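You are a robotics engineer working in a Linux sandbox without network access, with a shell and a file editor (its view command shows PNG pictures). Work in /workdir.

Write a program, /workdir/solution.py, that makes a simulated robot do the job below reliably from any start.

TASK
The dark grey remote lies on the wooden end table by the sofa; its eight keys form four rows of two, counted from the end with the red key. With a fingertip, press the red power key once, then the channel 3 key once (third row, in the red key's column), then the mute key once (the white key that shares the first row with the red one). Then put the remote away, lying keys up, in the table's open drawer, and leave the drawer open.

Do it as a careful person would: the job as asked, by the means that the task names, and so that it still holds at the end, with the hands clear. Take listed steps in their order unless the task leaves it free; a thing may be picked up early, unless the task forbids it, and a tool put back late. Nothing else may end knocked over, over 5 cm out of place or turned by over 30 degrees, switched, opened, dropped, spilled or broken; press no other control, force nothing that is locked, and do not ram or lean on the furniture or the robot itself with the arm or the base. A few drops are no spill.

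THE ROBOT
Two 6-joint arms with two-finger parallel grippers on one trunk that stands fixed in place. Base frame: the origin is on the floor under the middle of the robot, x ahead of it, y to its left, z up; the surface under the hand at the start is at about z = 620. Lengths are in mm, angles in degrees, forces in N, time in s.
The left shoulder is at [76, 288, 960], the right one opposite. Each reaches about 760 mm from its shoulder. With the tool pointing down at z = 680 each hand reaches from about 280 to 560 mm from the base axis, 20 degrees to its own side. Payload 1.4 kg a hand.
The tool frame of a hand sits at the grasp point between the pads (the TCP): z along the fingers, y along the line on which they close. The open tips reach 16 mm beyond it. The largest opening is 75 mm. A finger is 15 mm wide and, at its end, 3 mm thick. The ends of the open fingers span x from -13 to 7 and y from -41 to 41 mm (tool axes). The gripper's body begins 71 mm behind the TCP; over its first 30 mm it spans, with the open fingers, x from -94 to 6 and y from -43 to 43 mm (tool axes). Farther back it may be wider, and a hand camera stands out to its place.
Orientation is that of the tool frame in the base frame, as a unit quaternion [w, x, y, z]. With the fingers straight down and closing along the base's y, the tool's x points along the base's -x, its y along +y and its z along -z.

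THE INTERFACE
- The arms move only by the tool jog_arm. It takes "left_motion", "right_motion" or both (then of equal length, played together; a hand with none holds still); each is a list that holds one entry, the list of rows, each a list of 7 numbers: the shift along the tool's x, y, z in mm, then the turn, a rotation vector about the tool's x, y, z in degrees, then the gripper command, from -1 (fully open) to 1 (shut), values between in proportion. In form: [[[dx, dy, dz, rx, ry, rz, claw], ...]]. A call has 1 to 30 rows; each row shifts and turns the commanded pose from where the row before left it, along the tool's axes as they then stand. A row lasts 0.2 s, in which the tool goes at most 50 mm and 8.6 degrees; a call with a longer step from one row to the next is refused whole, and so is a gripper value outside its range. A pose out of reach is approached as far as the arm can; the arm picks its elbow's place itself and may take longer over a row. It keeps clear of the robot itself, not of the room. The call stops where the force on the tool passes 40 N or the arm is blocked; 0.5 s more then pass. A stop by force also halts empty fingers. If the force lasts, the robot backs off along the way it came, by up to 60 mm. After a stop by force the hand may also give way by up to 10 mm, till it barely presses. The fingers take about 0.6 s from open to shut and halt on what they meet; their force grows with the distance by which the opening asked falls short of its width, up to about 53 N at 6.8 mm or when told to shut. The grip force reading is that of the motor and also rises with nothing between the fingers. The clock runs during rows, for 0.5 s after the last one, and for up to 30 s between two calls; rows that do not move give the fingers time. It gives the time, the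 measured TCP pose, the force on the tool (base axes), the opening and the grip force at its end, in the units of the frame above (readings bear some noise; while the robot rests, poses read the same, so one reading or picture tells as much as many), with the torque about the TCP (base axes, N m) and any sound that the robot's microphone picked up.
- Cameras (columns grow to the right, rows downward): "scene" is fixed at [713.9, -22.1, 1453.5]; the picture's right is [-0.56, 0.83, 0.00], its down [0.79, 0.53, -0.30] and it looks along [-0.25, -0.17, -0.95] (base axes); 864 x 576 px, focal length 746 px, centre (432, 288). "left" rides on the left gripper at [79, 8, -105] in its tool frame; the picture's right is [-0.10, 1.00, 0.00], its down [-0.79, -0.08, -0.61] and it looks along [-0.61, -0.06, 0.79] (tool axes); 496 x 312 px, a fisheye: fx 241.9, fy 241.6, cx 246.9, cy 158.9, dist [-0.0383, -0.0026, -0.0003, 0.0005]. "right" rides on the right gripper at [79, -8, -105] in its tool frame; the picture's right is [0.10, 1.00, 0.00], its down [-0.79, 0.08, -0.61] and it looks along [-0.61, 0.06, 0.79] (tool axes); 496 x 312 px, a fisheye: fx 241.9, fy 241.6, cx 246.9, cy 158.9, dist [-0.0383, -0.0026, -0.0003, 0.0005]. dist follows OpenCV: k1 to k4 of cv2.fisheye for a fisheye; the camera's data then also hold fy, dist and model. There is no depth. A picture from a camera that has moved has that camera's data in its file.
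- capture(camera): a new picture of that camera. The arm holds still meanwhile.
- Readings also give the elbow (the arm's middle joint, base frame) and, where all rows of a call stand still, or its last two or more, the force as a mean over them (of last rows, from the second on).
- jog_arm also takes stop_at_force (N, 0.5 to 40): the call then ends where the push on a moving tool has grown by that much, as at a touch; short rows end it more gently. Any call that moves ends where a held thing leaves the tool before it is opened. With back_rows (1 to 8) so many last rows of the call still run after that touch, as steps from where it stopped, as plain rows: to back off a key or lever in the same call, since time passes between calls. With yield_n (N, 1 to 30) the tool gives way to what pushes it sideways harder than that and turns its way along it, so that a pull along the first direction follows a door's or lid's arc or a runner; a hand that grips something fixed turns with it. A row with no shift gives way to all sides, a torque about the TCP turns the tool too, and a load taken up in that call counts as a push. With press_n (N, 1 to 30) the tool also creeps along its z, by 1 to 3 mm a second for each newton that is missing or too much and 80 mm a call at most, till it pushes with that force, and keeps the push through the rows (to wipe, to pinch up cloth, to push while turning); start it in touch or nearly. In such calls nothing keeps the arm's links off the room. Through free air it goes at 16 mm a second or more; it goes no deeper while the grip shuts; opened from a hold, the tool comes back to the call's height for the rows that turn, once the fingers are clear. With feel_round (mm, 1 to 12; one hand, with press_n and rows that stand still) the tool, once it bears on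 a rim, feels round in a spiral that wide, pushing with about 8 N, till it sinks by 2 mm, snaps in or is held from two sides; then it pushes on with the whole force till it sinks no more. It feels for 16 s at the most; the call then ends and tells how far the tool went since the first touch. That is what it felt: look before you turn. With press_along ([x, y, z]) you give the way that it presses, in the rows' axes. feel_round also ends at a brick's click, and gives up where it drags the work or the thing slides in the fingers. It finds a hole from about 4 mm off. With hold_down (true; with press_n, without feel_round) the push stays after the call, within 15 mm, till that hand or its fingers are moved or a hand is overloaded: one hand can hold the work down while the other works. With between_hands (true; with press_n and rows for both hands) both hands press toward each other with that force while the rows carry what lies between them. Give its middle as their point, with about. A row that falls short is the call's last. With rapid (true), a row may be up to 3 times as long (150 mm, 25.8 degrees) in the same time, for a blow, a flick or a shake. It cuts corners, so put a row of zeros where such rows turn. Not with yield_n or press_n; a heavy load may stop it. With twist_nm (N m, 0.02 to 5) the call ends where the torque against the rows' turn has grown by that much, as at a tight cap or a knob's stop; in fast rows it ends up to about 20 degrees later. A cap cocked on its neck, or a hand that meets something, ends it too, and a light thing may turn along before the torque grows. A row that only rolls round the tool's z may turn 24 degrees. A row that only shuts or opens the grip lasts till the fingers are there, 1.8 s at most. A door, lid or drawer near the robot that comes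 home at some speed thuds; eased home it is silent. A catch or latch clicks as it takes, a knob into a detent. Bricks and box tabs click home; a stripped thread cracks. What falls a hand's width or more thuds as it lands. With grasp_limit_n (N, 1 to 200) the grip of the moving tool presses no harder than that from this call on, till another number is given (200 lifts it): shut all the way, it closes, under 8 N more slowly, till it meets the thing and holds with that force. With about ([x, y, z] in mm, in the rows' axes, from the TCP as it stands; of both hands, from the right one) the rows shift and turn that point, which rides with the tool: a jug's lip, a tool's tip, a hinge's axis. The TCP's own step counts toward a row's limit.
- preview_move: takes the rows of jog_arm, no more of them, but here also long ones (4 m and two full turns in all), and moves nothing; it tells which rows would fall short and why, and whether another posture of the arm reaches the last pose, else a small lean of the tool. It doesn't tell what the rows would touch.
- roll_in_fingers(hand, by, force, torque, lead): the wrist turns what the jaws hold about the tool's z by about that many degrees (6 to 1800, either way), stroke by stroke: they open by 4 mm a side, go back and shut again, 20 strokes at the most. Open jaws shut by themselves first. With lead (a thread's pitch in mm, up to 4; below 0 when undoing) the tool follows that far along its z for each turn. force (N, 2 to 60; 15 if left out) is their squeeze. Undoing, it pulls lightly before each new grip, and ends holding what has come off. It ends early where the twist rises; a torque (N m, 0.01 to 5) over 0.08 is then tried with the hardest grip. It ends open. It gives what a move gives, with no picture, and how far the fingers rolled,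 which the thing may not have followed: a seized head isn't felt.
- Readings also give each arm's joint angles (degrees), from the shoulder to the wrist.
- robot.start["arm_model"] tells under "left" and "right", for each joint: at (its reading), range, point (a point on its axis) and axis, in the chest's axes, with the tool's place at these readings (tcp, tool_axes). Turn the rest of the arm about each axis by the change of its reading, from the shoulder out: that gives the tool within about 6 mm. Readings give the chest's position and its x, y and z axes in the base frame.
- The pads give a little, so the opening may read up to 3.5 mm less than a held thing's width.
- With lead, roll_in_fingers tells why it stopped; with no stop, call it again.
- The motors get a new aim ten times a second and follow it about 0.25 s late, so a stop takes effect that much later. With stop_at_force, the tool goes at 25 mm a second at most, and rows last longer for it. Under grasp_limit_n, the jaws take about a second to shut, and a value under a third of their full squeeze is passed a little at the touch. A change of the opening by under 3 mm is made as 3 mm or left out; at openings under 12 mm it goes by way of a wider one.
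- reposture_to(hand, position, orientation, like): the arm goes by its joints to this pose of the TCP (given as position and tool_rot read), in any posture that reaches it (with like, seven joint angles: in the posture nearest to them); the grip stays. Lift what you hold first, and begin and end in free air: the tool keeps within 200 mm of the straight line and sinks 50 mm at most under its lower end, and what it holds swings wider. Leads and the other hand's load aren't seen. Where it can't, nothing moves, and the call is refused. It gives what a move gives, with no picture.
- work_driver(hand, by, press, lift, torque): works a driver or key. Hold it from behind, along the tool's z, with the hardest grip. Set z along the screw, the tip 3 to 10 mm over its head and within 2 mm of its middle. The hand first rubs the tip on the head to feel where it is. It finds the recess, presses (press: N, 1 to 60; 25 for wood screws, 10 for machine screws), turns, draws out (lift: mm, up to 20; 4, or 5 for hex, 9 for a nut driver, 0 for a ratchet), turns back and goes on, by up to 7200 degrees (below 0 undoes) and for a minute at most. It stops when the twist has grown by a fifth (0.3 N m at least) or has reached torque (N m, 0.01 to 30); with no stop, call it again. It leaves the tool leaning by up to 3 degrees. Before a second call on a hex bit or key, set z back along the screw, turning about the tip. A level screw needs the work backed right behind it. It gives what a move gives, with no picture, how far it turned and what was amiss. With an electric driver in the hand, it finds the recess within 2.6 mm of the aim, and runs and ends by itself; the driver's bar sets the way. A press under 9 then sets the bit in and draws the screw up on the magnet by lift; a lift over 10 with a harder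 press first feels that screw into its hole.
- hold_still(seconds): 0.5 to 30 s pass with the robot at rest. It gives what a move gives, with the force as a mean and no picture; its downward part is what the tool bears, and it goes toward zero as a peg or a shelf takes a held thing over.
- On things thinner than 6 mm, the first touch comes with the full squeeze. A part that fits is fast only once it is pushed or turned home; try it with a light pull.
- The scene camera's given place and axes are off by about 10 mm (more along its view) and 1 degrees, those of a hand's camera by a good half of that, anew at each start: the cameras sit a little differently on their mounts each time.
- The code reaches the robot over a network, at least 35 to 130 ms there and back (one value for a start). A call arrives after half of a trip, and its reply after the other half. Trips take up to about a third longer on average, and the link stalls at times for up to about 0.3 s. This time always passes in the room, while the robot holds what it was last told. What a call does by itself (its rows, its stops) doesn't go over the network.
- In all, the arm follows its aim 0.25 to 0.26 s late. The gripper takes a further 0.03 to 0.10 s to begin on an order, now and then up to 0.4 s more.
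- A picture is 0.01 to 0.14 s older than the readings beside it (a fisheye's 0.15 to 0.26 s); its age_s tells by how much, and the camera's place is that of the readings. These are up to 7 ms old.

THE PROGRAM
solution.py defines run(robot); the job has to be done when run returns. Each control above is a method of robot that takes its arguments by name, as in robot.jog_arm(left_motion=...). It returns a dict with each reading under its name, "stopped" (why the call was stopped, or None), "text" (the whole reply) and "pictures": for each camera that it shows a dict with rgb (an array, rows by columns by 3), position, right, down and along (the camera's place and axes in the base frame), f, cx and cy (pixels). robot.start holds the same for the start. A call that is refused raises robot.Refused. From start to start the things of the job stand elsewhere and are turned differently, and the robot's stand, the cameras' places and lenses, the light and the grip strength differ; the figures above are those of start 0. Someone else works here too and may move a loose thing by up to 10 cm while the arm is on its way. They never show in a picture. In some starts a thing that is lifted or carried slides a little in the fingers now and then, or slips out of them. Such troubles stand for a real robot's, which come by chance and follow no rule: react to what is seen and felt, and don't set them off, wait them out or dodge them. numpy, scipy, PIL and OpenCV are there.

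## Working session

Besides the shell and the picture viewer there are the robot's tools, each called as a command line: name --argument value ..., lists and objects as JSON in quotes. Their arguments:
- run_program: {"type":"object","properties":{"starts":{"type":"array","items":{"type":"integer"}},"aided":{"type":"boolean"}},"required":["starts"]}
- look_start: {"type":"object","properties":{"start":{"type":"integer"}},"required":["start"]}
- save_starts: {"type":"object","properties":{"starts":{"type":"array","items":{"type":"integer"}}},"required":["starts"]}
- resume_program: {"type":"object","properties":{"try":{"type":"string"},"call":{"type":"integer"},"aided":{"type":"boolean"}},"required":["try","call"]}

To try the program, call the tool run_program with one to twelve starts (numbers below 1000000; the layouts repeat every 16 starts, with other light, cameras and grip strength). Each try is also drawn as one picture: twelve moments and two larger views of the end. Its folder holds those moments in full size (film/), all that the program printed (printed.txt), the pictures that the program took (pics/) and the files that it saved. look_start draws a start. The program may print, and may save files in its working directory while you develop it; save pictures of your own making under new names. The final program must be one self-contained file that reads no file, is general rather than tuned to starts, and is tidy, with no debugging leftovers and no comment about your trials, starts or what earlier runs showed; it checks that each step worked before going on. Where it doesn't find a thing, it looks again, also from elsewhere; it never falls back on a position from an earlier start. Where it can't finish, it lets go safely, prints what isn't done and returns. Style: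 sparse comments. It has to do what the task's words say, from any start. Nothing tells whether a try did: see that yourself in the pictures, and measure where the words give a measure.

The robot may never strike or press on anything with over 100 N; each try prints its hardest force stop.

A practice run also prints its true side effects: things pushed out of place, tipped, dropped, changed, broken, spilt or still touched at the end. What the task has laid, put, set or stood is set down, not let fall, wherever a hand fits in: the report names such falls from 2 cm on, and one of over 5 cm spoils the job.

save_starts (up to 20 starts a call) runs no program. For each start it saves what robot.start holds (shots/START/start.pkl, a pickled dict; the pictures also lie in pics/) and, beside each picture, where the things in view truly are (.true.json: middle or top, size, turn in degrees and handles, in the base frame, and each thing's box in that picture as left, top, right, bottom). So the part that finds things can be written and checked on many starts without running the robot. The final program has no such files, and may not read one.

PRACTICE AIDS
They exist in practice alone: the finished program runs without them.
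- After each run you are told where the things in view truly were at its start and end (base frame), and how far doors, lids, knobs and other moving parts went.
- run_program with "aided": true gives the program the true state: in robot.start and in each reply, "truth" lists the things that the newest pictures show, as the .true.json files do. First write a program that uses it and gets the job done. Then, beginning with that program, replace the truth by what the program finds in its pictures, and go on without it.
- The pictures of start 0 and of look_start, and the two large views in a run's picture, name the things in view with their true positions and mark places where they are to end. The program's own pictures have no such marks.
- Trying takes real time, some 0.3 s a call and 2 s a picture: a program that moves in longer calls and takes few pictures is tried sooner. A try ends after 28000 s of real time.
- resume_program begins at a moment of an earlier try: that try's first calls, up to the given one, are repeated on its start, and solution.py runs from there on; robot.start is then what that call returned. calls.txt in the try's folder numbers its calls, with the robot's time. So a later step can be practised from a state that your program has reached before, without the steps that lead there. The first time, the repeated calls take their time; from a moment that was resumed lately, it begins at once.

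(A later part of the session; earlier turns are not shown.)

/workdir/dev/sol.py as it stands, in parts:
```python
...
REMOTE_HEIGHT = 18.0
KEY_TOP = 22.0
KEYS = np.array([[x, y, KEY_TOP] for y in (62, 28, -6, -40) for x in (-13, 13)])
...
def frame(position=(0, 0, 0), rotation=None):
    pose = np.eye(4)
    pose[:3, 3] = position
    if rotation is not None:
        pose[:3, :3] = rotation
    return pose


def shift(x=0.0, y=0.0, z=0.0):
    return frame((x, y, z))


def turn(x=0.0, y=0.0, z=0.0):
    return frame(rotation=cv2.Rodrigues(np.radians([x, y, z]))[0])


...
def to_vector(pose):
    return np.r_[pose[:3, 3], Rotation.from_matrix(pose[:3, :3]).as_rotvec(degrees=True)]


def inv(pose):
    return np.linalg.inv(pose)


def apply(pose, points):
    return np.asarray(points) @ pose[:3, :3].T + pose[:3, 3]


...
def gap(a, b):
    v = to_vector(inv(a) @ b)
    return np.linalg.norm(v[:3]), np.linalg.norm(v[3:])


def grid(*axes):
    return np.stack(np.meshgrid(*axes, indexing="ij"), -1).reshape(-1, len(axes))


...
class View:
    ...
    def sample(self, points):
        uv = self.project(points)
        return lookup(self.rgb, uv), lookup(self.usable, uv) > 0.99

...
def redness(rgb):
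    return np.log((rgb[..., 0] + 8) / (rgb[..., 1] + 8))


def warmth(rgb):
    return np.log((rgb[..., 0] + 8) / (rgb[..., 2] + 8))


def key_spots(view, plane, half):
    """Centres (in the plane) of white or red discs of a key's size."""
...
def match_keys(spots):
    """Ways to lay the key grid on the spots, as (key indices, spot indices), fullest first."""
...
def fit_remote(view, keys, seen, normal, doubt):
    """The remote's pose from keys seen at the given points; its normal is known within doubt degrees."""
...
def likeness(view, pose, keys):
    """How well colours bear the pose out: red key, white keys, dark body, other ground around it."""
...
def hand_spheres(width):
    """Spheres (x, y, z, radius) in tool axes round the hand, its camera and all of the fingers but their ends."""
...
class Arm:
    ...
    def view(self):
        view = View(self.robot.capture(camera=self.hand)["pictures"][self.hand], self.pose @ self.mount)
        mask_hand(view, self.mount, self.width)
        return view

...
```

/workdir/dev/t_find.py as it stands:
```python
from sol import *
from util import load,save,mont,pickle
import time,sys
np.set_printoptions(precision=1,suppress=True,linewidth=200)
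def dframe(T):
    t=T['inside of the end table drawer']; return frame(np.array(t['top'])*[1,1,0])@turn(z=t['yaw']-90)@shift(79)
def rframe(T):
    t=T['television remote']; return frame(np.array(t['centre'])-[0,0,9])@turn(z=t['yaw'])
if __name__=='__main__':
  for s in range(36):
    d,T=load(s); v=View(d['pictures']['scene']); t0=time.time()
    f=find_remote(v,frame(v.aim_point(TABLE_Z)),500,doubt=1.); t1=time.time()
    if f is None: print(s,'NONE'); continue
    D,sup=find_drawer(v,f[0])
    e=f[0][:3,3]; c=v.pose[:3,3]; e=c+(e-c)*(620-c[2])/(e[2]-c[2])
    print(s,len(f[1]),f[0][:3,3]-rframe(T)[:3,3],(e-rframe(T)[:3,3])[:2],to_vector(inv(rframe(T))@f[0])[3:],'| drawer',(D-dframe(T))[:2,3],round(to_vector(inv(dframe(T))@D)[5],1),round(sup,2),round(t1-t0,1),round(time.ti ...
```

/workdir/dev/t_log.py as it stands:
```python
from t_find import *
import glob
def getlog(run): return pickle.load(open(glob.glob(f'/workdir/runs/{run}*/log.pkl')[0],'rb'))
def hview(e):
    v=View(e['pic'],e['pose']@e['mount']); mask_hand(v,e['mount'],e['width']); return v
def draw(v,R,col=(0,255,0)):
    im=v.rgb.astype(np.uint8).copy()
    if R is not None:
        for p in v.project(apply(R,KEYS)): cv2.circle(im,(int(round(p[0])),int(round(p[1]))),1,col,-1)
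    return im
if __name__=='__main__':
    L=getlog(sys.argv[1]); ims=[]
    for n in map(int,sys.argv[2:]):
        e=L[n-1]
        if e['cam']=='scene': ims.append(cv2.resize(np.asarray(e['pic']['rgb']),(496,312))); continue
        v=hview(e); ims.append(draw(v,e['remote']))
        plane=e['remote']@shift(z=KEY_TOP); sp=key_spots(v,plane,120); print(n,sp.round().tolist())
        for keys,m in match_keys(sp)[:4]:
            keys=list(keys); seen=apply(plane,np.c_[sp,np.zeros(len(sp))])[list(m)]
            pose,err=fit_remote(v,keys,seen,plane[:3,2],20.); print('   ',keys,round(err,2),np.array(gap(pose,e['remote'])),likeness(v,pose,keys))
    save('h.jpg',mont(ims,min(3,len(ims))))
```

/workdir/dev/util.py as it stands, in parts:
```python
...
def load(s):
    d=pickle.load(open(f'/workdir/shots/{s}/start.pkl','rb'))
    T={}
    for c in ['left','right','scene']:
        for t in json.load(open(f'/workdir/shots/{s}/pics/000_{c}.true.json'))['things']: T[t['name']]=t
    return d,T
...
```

```bash
cd /workdir/dev; sed -n '/> put_away/,$p' ../runs/012_start31/out.txt | cut -c1-230; python3 t_log.py 012_start31 16 17 18 19 22 23
```

```text
  62.5  > put_away
  62.5   > pick_up
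  62.5    plan_grip left 8.8 at -43 pitch -14 lean 0
  62.5    plan_grip right inf 
  62.5    > reach_down left 75
  62.5     > approach left 75
  72.2      < look True #13 [437.2 228.8 619.9] h-99 s1.0 tip [  1.5 -37.2  85.7] zax [-0.1 13.6] trail [ 1.9 -0.8  5.3] w75.0 true [437.0, 232.0, 629.0] -97.0 t0
  72.2     < approach True q [-11.   38.5 120.6   6.9  -1.1  -4.3] tilt 14 off [  3.8 -10.6   3.8  -9.9   1.6 -10.6]
  72.2     > hover 2.0
  74.2      < look True #14 [436.  228.4 620.3] h-100 s1.0 tip [ -1.3 -44.6  50.5] zax [-0.  12.9] trail [-1.2  0.   3.5] w75.0 true [437.0, 232.0, 629.0] -97.0 t0
  76.2      < look True #15 [436.3 227.7 620.2] h-99 s1.3 tip [ -1.2 -43.5  34.9] zax [ 0.1 13.6] trail [-2.1  0.2  3.3] w75.0 true [437.0, 232.0, 629.0] -97.0 t0
  76.2     < hover True 
  78.5     < look False #16 [436.3 227.7 620.2] h-99 s1.3 tip [ -0.7 -43.3   4.8] zax [ 0.1 13.8] trail [-1.3 -0.1  3.4] w75.0 true [437.0, 232.0, 629.0] -97.0 t0
  78.5    < reach_down True 
  80.7    < look True #17 [442.3 227.  617.9] h-99 s3.1 tip [ -0.7 -48.7   8.7] zax [ 0.8 12.2] trail [-1.  -0.2  3.5] w55.5 true [437.0, 233.0, 629.0] -97.0 t0
  82.4    < look True #18 [437.6 228.3 643.4] h-99 s2.0 tip [ -0.4 -49.    8.9] zax [ 0.4 12.1] trail [-5.6  1.  -5. ] w55.5 true [432.0, 234.0, 654.0] -97.0 t1
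  82.4   < pick_up True 
  82.4   > carry
  82.4    plan_carry 5.5 h30 n9 spot [-45. -45. 466.] h0 s0.0 abs [510.5  99.8 466. ] drawer [555.5  54.8   0. ] h-90 s0.0
  85.1    < look False #19 [511.6  98.7 655.9] h-90 s0.6 tip [ -0.4 -49.    8.9] zax [ 0.4 12.1] trail [-4.7  0.2  0.4] w55.5 true [506.0, 106.0, 666.0] -89.0 t3
  87.0    jog left 1 [461.5, 101.1, 674.3] [-7.8, 3.5, 3.2] 55.5  
  87.0    < look False #20 [509.7 100.7 649.3] h-90 s0.3 tip [ -0.4 -49.    8.9] zax [ 0.4 12.1] trail [-5.4  1.  -0.1] w55.5 true [504.0, 107.0, 660.0] -88.0 t3
  89.7    < look False #21 [509.1  99.8 551.7] h-90 s0.3 tip [ -0.4 -49.    8.9] zax [ 0.4 12.1] trail [-6.6  1.   0.7] w55.5 true [504.0, 107.0, 562.0] -88.0 t3
  92.2    < look False #22 [511.1  98.8 490.9] h-90 s0.1 tip [ -0.4 -49.    8.9] zax [ 0.4 12.1] trail [-6.  -0.1  0.6] w55.5 true [506.0, 106.0, 501.0] -88.0 t3
  92.2   < carry True 
  92.2   > set_down 466.0
  95.0    jog left 1 [467.6, 96.9, 492.3] [-5.5, 3.6, 5.1] 55.5  
  95.9    jog left 1 [472.5, 95.2, 491.1] [0.1, -0.2, 0.1] 55.5  
  96.8    jog left 1 [475.5, 94.2, 489.1] [-3.5, 0.9, 5.4] 55.5  
  97.7    jog left 1 [478.9, 93.7, 487.4] [-4.0, 1.6, 7.4] 55.5  
  98.5    jog left 1 [480.3, 93.0, 486.7] [-7.6, 3.6, 10.0] 55.5  
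  99.3    jog left 1 [482.0, 92.9, 486.3] [-8.0, 4.1, 13.4] 55.5  
 100.2    jog left 1 [482.5, 92.4, 487.3] [8.0, -3.4, -2.0] 55.5  
 104.0    < look False #23 [531.5  92.5 463.8] h-90 s2.8 tip [ -9.6 -66.6  38.6] zax [-0.4  9.8] trail [-5.2  2.6 -4.1] w75.0 true [526.0, 102.0, 475.0] -89.0 t0
 106.8   < set_down False 
 106.8  < put_away False 
 106.8  > survey
 115.3  < survey  [521.7 112.7 466. ] h-88 s0.0 drawer [551.7  65.4   0. ] h-90 s0.0 off [  3.8 -10.6   3.8  -9.9   1.6 -10.6   9.8 -20.2] true [526.0, 102.0, 475.0] -89.0 t0
 115.3  > put_away
 115.3  < put_away True 
16 [[13.0, -40.0], [-12.0, -40.0], [-12.0, -4.0], [13.0, -4.0], [13.0, 30.0], [27.0, 101.0], [112.0, -113.0], [-31.0, 15.0], [-12.0, 29.0], [-95.0, -59.0]]
    [np.int64(0), np.int64(1), np.int64(2), np.int64(3), np.int64(4), np.int64(5)] 0.35 [ 24.4 179.9] -inf
    [np.int64(0), np.int64(1), np.int64(2), np.int64(3), np.int64(4), np.int64(5)] 0.27 [31.6  1.1] -inf
    [np.int64(2), np.int64(3), np.int64(4), np.int64(5), np.int64(6), np.int64(7)] 0.3 [  9.6 179.9] -inf
    [np.int64(2), np.int64(3), np.int64(4), np.int64(5), np.int64(6), np.int64(7)] 0.31 [2.5 1.1] -inf
17 [[12.0, -40.0], [-13.0, -5.0], [-12.0, -40.0], [13.0, 29.0], [11.0, -5.0], [112.0, -113.0], [27.0, 103.0], [-13.0, 29.0], [-1.0, -23.0]]
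    [np.int64(0), np.int64(1), np.int64(2), np.int64(3), np.int64(4), np.int64(5)] 0.52 [ 27.7 179.6] -inf
    [np.int64(0), np.int64(1), np.int64(2), np.int64(3), np.int64(4), np.int64(5)] 0.41 [28.5  1.8] -inf
    [np.int64(2), np.int64(3), np.int64(4), np.int64(5), np.int64(6), np.int64(7)] 0.45 [  7.  179.6] -inf
    [np.int64(2), np.int64(3), np.int64(4), np.int64(5), np.int64(6), np.int64(7)] 0.48 [6.2 1.8] 1.0
18 [[13.0, -40.0], [13.0, 28.0], [-14.0, -5.0], [-13.0, -40.0], [13.0, -5.0], [-82.0, -114.0], [-13.0, 27.0], [-1.0, -22.0], [-1.0, 12.0]]
    [np.int64(0), np.int64(1), np.int64(2), np.int64(3), np.int64(4), np.int64(5)] 0.29 [ 22.3 179.8] -inf
    [np.int64(0), np.int64(1), np.int64(2), np.int64(3), np.int64(4), np.int64(5)] 0.23 [33.7  0.5] -inf
    [np.int64(2), np.int64(3), np.int64(4), np.int64(5), np.int64(6), np.int64(7)] 0.25 [ 11.7 179.8] -inf
    [np.int64(2), np.int64(3), np.int64(4), np.int64(5), np.int64(6), np.int64(7)] 0.26 [0.3 0.5] 1.0
19 [[-13.0, -40.0], [-12.0, -5.0], [15.0, 59.0], [15.0, -4.0], [15.0, -38.0], [15.0, 29.0], [99.0, -28.0], [-12.0, 28.0], [73.0, -112.0], [-1.0, -19.0], [-11.0, 60.0], [-1.0, 12.0], [78.0, -96.0], [-2.0, -66.0], [-1.0, -57.0]]
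    [np.int64(0), np.int64(1), np.int64(2), np.int64(3), np.int64(4), np.int64(5), np.int64(6), np.int64(7)] 0.33 [ 16.3 179.2] -inf
    [np.int64(0), np.int64(1), np.int64(2), np.int64(3), np.int64(4), np.int64(5), np.int64(6), np.int64(7)] 0.3 [7.5 2.9] -inf
    [np.int64(0), np.int64(1), np.int64(2), np.int64(3), np.int64(4), np.int64(5)] 0.19 [ 48.7 179.3] -inf
    [np.int64(0), np.int64(1), np.int64(2), np.int64(3), np.int64(4), np.int64(5)] 0.19 [40.1  3.1] -inf
22 [[-13.0, 27.0], [14.0, 27.0], [14.0, 57.0], [14.0, -5.0], [-12.0, 58.0], [-13.0, -6.0], [13.0, -39.0], [-13.0, -39.0]]
    [np.int64(0), np.int64(1), np.int64(2), np.int64(3), np.int64(4), np.int64(5), np.int64(6), np.int64(7)] 0.33 [3.8 2. ] -inf
    [np.int64(0), np.int64(1), np.int64(2), np.int64(3), np.int64(4), np.int64(5), np.int64(6), np.int64(7)] 0.37 [ 18.6 179.5] -inf
    [np.int64(0), np.int64(1), np.int64(2), np.int64(3), np.int64(4), np.int64(5)] 0.24 [35.1  1.2] -inf
    [np.int64(0), np.int64(1), np.int64(2), np.int64(3), np.int64(4), np.int64(5)] 0.15 [ 49.9 179.5] -inf
23 [[-14.0, 28.0], [-13.0, 61.0], [-14.0, -5.0], [14.0, 27.0], [14.0, -6.0], [14.0, 60.0]]
    [np.int64(0), np.int64(1), np.int64(2), np.int64(3), np.int64(4), np.int64(5)] 0.13 [12.9  2.9] -inf
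    [np.int64(0), np.int64(1), np.int64(2), np.int64(3), np.int64(4), np.int64(5)] 0.16 [ 45.7 179.1] -inf
    [np.int64(2), np.int64(3), np.int64(4), np.int64(5), np.int64(6), np.int64(7)] 0.15 [24.2  2.9] -inf
    [np.int64(2), np.int64(3), np.int64(4), np.int64(5), np.int64(6), np.int64(7)] 0.14 [ 13.2 179.1] -inf
```

View /workdir/dev/h.jpg

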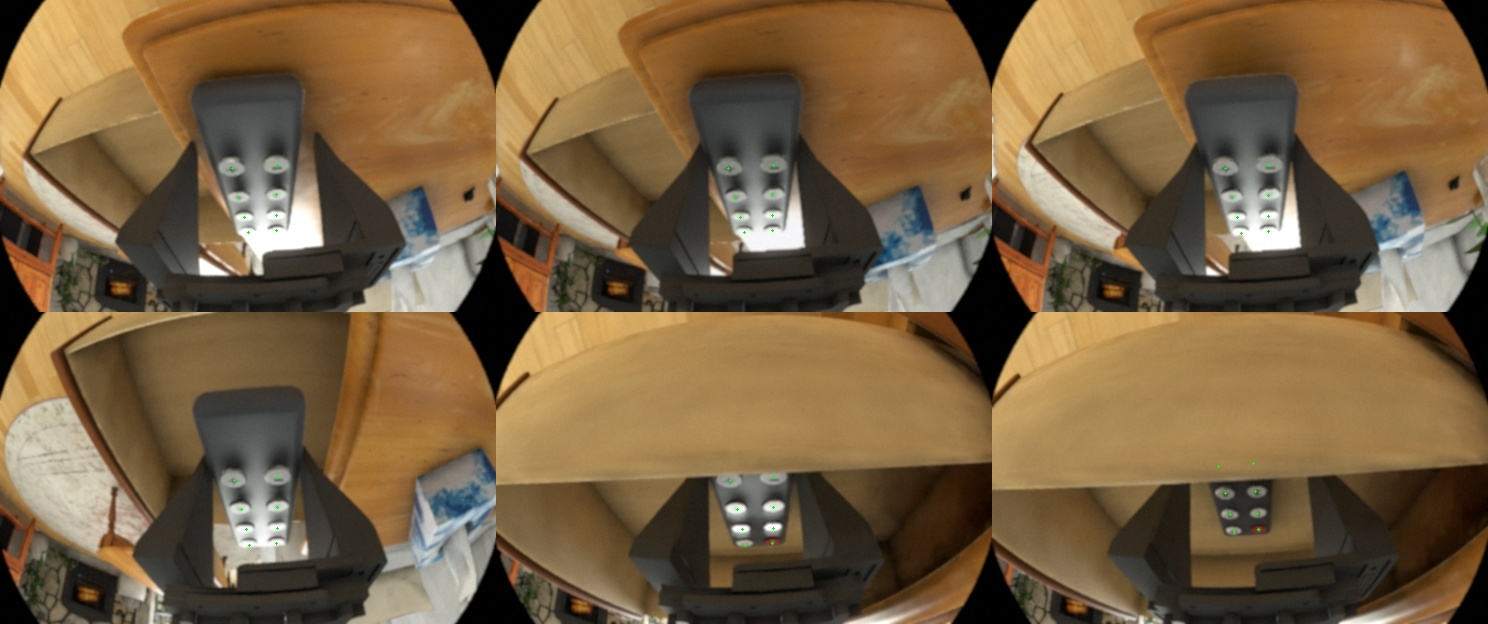

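```bash
cd /workdir/runs/012_start31; ls film pics | head -70; cd /workdir/dev; cat > t_c.py <<'E'
from t_log import *
import sol
L=getlog('012_start31'); J=pickle.load(open('/workdir/runs/012_start31/jogs.pkl','rb'))
D=frame([555,55,0])@turn(z=-90)
for j in J[-24:-8]:
    w,x,y,z=j['tool_rot']; P=frame(j['position'],Rotation.from_quat([x,y,z,w]).as_matrix())
    s=hand_spheres(56)[[10,11]]
    print(j['n'],P[:3,3].round(1),'aim',j['aim'][:3,3].round(1),'rot trail',to_vector(inv(j['aim'])@P)[3:].round(1),'cam',apply(P,s[0,:3]).round(0),'brk',apply(P,s[1,:3]).round(0),j['ft_force'],j['moment'])
E
python3 t_c.py
```

```text
film:
00_0s.png
01_10s.png
02_23s.png
03_35s.png
04_46s.png
05_59s.png
06_63s.png
07_76s.png
08_90s.png
09_100s.png
10_115s.png
11_116s.png

pics:
000_left.json
000_left.png
000_right.json
000_right.png
000_scene.json
000_scene.png
004_scene.json
004_scene.png
010_left.json
010_left.png
012_left.json
012_left.png
014_left.json
014_left.png
017_left.json
017_left.png
019_left.json
019_left.png
024_left.json
024_left.png
026_left.json
026_left.png
029_left.json
029_left.png
034_left.json
034_left.png
036_left.json
036_left.png
044_scene.json
044_scene.png
049_left.json
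049_left.png
051_left.json
051_left.png
054_left.json
054_left.png
056_left.json
056_left.png
058_left.json
058_left.png
061_left.json
061_left.png
063_left.json
063_left.png
065_left.json
065_left.png
068_left.json
068_left.png
070_left.json
070_left.png
083_left.json
083_left.png
090_scene.json
090_scene.png
3 [398.7 233.4 721. ] aim [396.8 234.2 715.7] rot trail [ 0.3 -0.8 -0. ] cam [285. 247. 810.] brk [329. 242. 829.] [0.8, 0.7, 1.6] [-0.04, 0.07, -0.04]
5 [391.5 236.6 686.1] aim [392.7 236.6 682.6] rot trail [ 0.1  0.3 -0.5] cam [280. 254. 777.] brk [324. 246. 795.] [-1.4, 0.4, 2.2] [-0.02, 0.06, 0.02]
5 [392.6 235.6 670.2] aim [394.7 235.4 666.9] rot trail [ 0.1  0.2 -0.3] cam [279. 254. 759.] brk [323. 246. 778.] [-3.8, 0.7, 2.7] [-0.03, 0.08, 0.08]
7 [393.4 235.3 640.1] aim [394.7 235.4 636.7] rot trail [ 0.1  0.1 -0.3] cam [280. 254. 728.] brk [324. 246. 748.] [-0.1, 1.3, 0.2] [-0.04, 0.04, -0.01]
3 [393.7 235.2 640.2] aim [394.7 235.4 636.7] rot trail [ 0.1  0.1 -0.2] cam [280. 254. 728.] brk [324. 246. 748.] [-1.7, 0.6, 2.0] [-0.09, 0.03, 0.02]
4 [389.1 236.4 666.7] aim [394.7 235.4 671.7] rot trail [ 0.2  1.2 -0.2] cam [277. 255. 757.] brk [322. 247. 775.] [2.4, 0.1, -4.9] [-0.03, 0.04, 0.01]
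9 [463.   99.5 680.3] aim [467.7  99.3 679.9] rot trail [0.4 0.6 0.1] cam [352. 102. 773.] brk [397. 101. 790.] [-5.8, 4.0, 1.9] [-0.08, 0.03, -0.05]
1 [461.5 101.1 674.3] aim [466.9 100.1 674.4] rot trail [0.1 0.8 0.2] cam [352. 102. 769.] brk [397. 102. 785.] [-7.8, 3.5, 3.2] [-0.03, 0.03, -0.07]
7 [460.9 100.3 576.7] aim [467.5  99.3 576. ] rot trail [0.1 1.  0.3] cam [351. 102. 671.] brk [397. 101. 688.] [-5.2, 3.0, 2.6] [0.01, 0.11, 0.0]
5 [462.8  99.2 515.7] aim [468.8  99.3 515.1] rot trail [-0.   1.   0.3] cam [353. 101. 610.] brk [398. 100. 627.] [-6.3, 3.3, 3.9] [-0.03, 0.07, 0.05]
4 [464.3  98.5 494.5] aim [468.8  99.3 493.2] rot trail [0.2 0.7 0.2] cam [353. 100. 588.] brk [399. 100. 605.] [-4.8, 1.9, 2.3] [-0.06, 0.07, 0.03]
1 [467.6  96.9 492.3] aim [468.8  99.3 489.2] rot trail [0.4 0.2 0.2] cam [356.  99. 585.] brk [401.  99. 602.] [-5.5, 3.6, 5.1] [-0.03, -0.02, 0.0]
1 [472.5  95.2 491.1] aim [468.8  99.3 485.2] rot trail [ 0.4 -0.3  0.1] cam [360.  97. 582.] brk [405.  97. 600.] [0.1, -0.2, 0.1] [-0.02, 0.02, 0.04]
1 [475.5  94.2 489.1] aim [468.8  99.3 481.2] rot trail [ 0.5 -1.  -0. ] cam [362.  96. 579.] brk [407.  96. 597.] [-3.5, 0.9, 5.4] [0.01, -0.23, 0.08]
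1 [478.9  93.7 487.4] aim [468.8  99.3 477.2] rot trail [ 0.4 -1.6 -0. ] cam [364.  96. 576.] brk [409.  95. 595.] [-4.0, 1.6, 7.4] [0.12, -0.24, 0.01]
1 [480.3  93.  486.7] aim [468.8  99.3 473.2] rot trail [ 0.4 -1.7 -0. ] cam [366.  95. 575.] brk [410.  95. 594.] [-7.6, 3.6, 10.0] [0.06, -0.2, -0.01]
```

View /workdir/runs/012_start31/film.png

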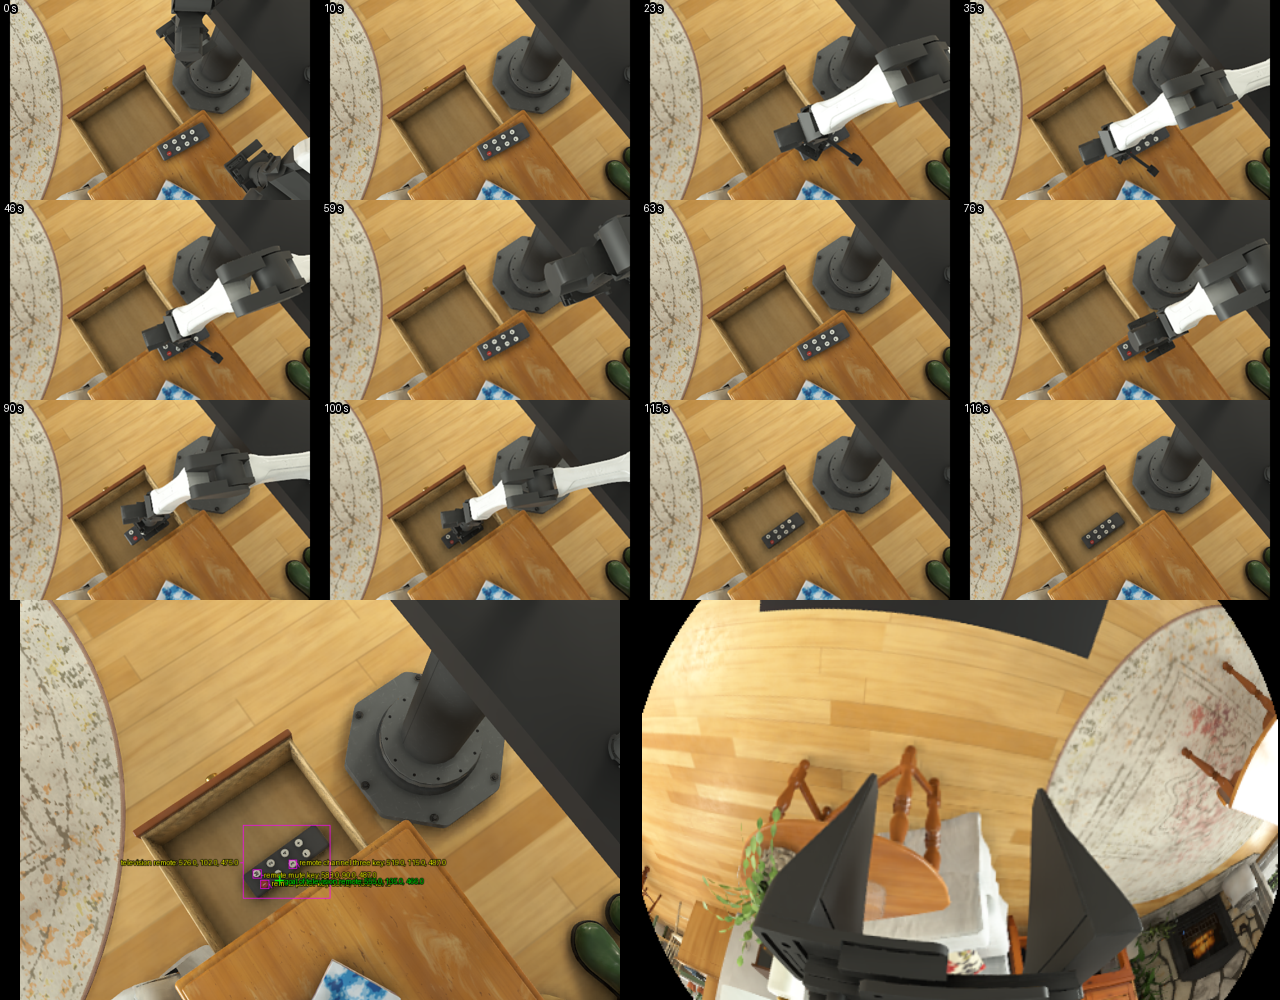

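```bash
cd /workdir/dev; cat t_find.py | head -40; cat t_cmp.py; cat t_slide.py; cat > t_g.py <<'E'
from t_log import *
np.set_printoptions(precision=2,suppress=True,linewidth=200)
def dbg(view,pose,keys):
    around = np.radians(range(0, 360, 45))
    ring = 5.5 * np.c_[np.cos(around), np.sin(around), 0 * around]
    caps, cap_seen = view.sample(apply(pose, KEYS[:, None] + ring))
    caps = np.median(caps, axis=1); white = np.median(caps[keys], axis=0)
    print('  white',white,'red',redness(caps)-redness(white),'cap0',caps[0])
    body = grid([-19, 0, 19], [80, 45, 11, -23, -58, -70, -82], [REMOTE_HEIGHT])
    rgb,seen=view.sample(apply(pose,body))
    print('  warm',(warmth(rgb)-warmth(white))[seen]); print('  lev ',(rgb[:,0]/white[0])[seen])
L=getlog(sys.argv[1])
for n in map(int,sys.argv[2:]):
    e=L[n-1]; v=hview(e); plane=e['remote']@shift(z=KEY_TOP); sp=key_spots(v,plane,120)
    for keys,m in match_keys(sp)[:30]:
        keys=list(keys); seen=apply(plane,np.c_[sp,np.zeros(len(sp))])[list(m)]
        pose,err=fit_remote(v,keys,seen,plane[:3,2],20.)
        if gap(pose,e['remote'])[0]<16 and gap(pose,e['remote'])[1]<12: print(n,list(map(int,keys)),round(err,2),likeness(v,pose,keys)); dbg(v,pose,keys); break
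E
python3 t_g.py 012_start31 16 19 22 23; python3 t_g.py 011_start46 14;  python3 t_g.py 011_start47 18 19 20; python3 t_log.py 011_start46 13 14 15 >/dev/null; cp h.jpg h1.jpg; grep -h "look False" ../runs/00[789]*/out.txt ../runs/01*/out.txt | wc -l;  grep -h "look True" ../runs/00[789]*/out.txt ../runs/01*/out.txt | wc -l
```

```text
from sol import *
from util import load,save,mont,pickle
import time,sys
np.set_printoptions(precision=1,suppress=True,linewidth=200)
def dframe(T):
    t=T['inside of the end table drawer']; return frame(np.array(t['top'])*[1,1,0])@turn(z=t['yaw']-90)@shift(79)
def rframe(T):
    t=T['television remote']; return frame(np.array(t['centre'])-[0,0,9])@turn(z=t['yaw'])
if __name__=='__main__':
  for s in range(36):
    d,T=load(s); v=View(d['pictures']['scene']); t0=time.time()
    f=find_remote(v,frame(v.aim_point(TABLE_Z)),500,doubt=1.); t1=time.time()
    if f is None: print(s,'NONE'); continue
    D,sup=find_drawer(v,f[0])
    e=f[0][:3,3]; c=v.pose[:3,3]; e=c+(e-c)*(620-c[2])/(e[2]-c[2])
    print(s,len(f[1]),f[0][:3,3]-rframe(T)[:3,3],(e-rframe(T)[:3,3])[:2],to_vector(inv(rframe(T))@f[0])[3:],'| drawer',(D-dframe(T))[:2,3],round(to_vector(inv(dframe(T))@D)[5],1),round(sup,2),round(t1-t0,1),round(time.time()-t1,1))
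from t_log import *
import sol_a, sol
def ev(m,v,near,half,doubt,exp=None):
    f=m.find_remote(v,near,half,doubt,exp)
    if f is None: return 'none',None
    return len(f[1]),f[0]
for m in (sol_a,sol):
    o=[];zs=[]
    for s in range(36):
        d,T=load(s); v=View(d['pictures']['scene']); n,P=ev(m,v,frame(v.aim_point(TABLE_Z)),500,1.); o.append(n)
        if P is not None: zs.append(to_vector(inv(rframe(T))@P)[[2,5]])
    print(o,np.mean(zs,0),np.std(zs,0))
    o=[]
    for s in range(36):
        d,T=load(s)
        for h in BASES:
            v=View(d['pictures'][h]); uv=v.project(apply(rframe(T),KEYS))
            if (uv>20).all() and (uv<[476,200]).all(): o.append(ev(m,v,rframe(T),150,4.)[0])
    print(o)
    o=[];zs=[]
    for e in getlog('006'):
        if e['cam']!='scene' and e['remote'] is not None:
            n,P=ev(m,hview(e),e['remote'],120,3.,e['remote']); o.append(n); zs.append(round(P[2,3],1) if P is not None else 0)
    print(o); print(np.array(zs))
from t_plan import *
def getroom(s):
    d,T=load(s); v=View(d['pictures']['scene']); R=rframe(T); f=find_remote(v,frame(v.aim_point(TABLE_Z)),500,doubt=1.)
    v.pose=R@inv(flat(f[0]))@v.pose
    return d,v,Room(dframe(T),v),R
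def gs(G): return f'at {G[:2,3]} pitch {np.degrees(np.arcsin(G[2,0])):.0f} lean {np.degrees(np.arcsin(G[2,1])):.0f}'
if __name__=='__main__':
  ims=[]
  for s in range(16):
    d,v,room,R=getroom(s); poses=[R]
    for it in range(4):
        reach={h:key_reach(h,R[None])[0] for h in BASES}
        if min(reach.values())<535: break
        t0=time.time(); P={h:plan_slide(room,h,R) for h in BASES}; h=min(P,key=lambda h:P[h][0]); c,G,w,m=P[h]
        if G is None: print(s,'no slide',reach); break
        print(s,h,f'reach {reach[h]:.0f} cost {c:.1f} w{w}',gs(G),'move',to_vector(m)[[0,1,5]],'q',joints_of(h,R@G)[2:].round(),f'{time.time()-t0:.1f}s'); R=R@m; poses.append(R)
    for h in BASES:
        t0=time.time()
        M=inv(tool(d,h))@View(d['pictures'][h]).pose
        c,a=plan_press(room,h,M,R); g,G=plan_grip(room,h,R)
        o=f'   {s} {h[0]} reach {key_reach(h,R[None])[0]:.0f} press {c:.1f}'
        if c<99: o+=f' tilt {180-slope(a):.0f}'
        if g<99:
            cc,way,spot=plan_carry(room,h,G,R); sp=inv(room.drawer)@spot
            o+=f' | grip {g:.1f} {gs(G)} carry {cc:.1f} h{way[0][2,3]-620:.0f} n{len(way)} spot {sp[:2,3]} {heading(sp[:3,1]):.0f} elbow {joints_of(h,spot@G)[2]:.0f}'
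        if c<5 or g<12: print(o,f'{time.time()-t0:.1f}s')
    if len(poses)>1:
        im,_=v.plan_view(room.drawer@shift(z=620),600,2); im=im.astype(np.uint8).copy()
        for i,P in enumerate(poses):
            pts=apply(inv(room.drawer)@P,[[-28,-90,0],[28,-90,0],[28,90,0],[-28,90,0]])[:,1::-1]
            cv2.polylines(im,[((pts+600)/2).astype(np.int32)],True,[(255,0,0),(255,255,0),(0,255,0),(0,255,255),(0,0,255)][i],1)
        ims.append(im[60:330,150:450])
  save('h.jpg',mont(ims,4))
16 [2, 3, 4, 5, 6, 7] 0.31 -inf
  white [199.24 202.66 194.49] red [ 0.02  0.02  0.02  0.01  0.   -0.    0.   -0.  ] cap0 [254.95 254.95 254.94]
  warm [-0.02 -0.03 -0.02 -0.03 -0.03 -0.06 -0.05 -0.02 -0.02 -0.03 -0.02 -0.03 -0.03 -0.06  0.   -0.02 -0.02 -0.01 -0.05 -0.05 -0.04]
  lev  [1.28 1.11 0.82 0.46 0.36 0.39 0.36 1.28 1.22 0.95 0.72 0.48 0.44 0.37 1.26 1.05 0.8  0.54 0.37 0.38 0.34]
19 [0, 1, 2, 3, 4, 5, 6, 7] 0.3 -inf
  white [219.32 220.9  217.48] red [ 0.02  0.01  0.    0.   -0.01 -0.01 -0.01 -0.01] cap0 [245.75 242.46 241.88]
  warm [ 0.02 -0.01 -0.01 -0.   -0.02 -0.02 -0.03  0.01 -0.01 -0.01 -0.01 -0.02 -0.03 -0.03  0.05 -0.01 -0.   -0.01  0.   -0.02 -0.05]
  lev  [1.03 0.88 0.62 0.32 0.26 0.34 0.32 1.06 1.08 0.91 0.68 0.46 0.41 0.35 1.01 1.04 0.87 0.63 0.31 0.33 0.31]
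22 [0, 1, 2, 3, 4, 5, 6, 7] 0.33 -inf
  white [193.8  191.58 181.71] red [ 0.57  0.03 -0.01 -0.01 -0.02 -0.02  0.01 -0.01] cap0 [116.42  61.45  47.99]
  warm [ 0.53 -0.06 -0.04 -0.05  0.61  0.63  0.63  0.29  0.   -0.05 -0.06  0.61  0.63  0.61  0.17 -0.06 -0.06 -0.05  0.6   0.63  0.59]
  lev  [0.55 0.8  0.6  0.41 0.83 0.88 0.87 0.46 0.34 0.51 0.62 0.83 0.89 0.9  0.67 0.87 0.77 0.53 0.81 0.9  0.9 ]
23 [0, 1, 2, 3, 4, 5] 0.13 -inf
  white [129.58 126.59 115.41] red [ 0.68  0.    0.   -0.    0.01 -0.    0.19  0.19] cap0 [106.14  48.56  37.7 ]
  warm [ 0.38 -0.01 -0.01  0.46  0.57  0.57  0.61  0.15 -0.04 -0.03  0.45  0.57  0.57  0.59  0.11 -0.02 -0.05  0.43  0.58  0.55  0.55]
  lev  [0.63 0.41 0.34 1.06 1.29 1.34 1.28 0.52 0.4  0.35 1.05 1.29 1.33 1.29 0.73 0.47 0.36 1.05 1.32 1.34 1.31]
14 [0, 1, 2, 3, 4, 5, 6, 7] 1.38 10.0
  white [179.   179.85 172.95] red [ 0.96  0.   -0.01 -0.    0.   -0.    0.   -0.01] cap0 [139.36  48.6   43.16]
  warm [-0.08 -0.08 -0.05 -0.04 -0.06 -0.05 -0.09 -0.07 -0.04 -0.04 -0.03 -0.06 -0.09 -0.06 -0.05 -0.06 -0.06 -0.08]
  lev  [0.39 0.38 0.33 0.35 0.32 0.35 0.34 0.36 0.36 0.34 0.34 0.34 0.33 0.33 0.32 0.29 0.31 0.31]
18 [1, 3, 4, 5, 6, 7] 0.54 -inf
  white [221.11 206.7  195.75] red [-0.03  0.03 -0.03 -0.03 -0.03 -0.03 -0.    0.  ] cap0 [224.9  216.26 211.92]
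  warm [-0.06 -0.06 -0.01  0.01  0.01 -0.02 -0.04 -0.06 -0.06 -0.02 -0.01 -0.01 -0.   -0.02  0.22 -0.06 -0.03 -0.01 -0.02 -0.02 -0.01]
  lev  [1.02 1.01 0.93 0.53 0.33 0.37 0.32 1.02 1.02 0.97 0.75 0.45 0.37 0.3  0.91 1.01 0.95 0.62 0.28 0.26 0.23]
19 [3, 4, 5, 6] 0.38 -inf
  white [233.44 222.86 215.48] red [-0.01  0.05 -0.01 -0.01 -0.    0.    0.02  0.02] cap0 [238.76 230.3  225.13]
  warm [-0.02 -0.02  0.03  0.04  0.03  0.02  0.   -0.02 -0.02  0.01  0.04  0.05  0.03  0.    0.32 -0.02  0.02  0.01  0.02  0.06]
  lev  [1.03 1.02 0.97 0.6  0.31 0.34 0.24 1.03 1.04 1.   0.75 0.42 0.35 0.24 0.94 1.03 0.98 0.25 0.26 0.25]
20 [3, 4, 5, 6] 0.3 -inf
  white [234.86 224.1  217.96] red [-0.01  0.08 -0.01 -0.01 -0.    0.    0.02  0.02] cap0 [238.08 229.62 224.34]
  warm [-0.02 -0.01  0.02  0.04  0.03  0.05 -0.01 -0.01 -0.02  0.01  0.04  0.04  0.03  0.03  0.44 -0.01  0.03  0.03  0.03  0.05]
  lev  [1.01 1.02 0.97 0.62 0.31 0.35 0.23 1.02 1.01 1.   0.78 0.43 0.36 0.23 0.89 1.02 0.98 0.24 0.26 0.24]
19
734
```

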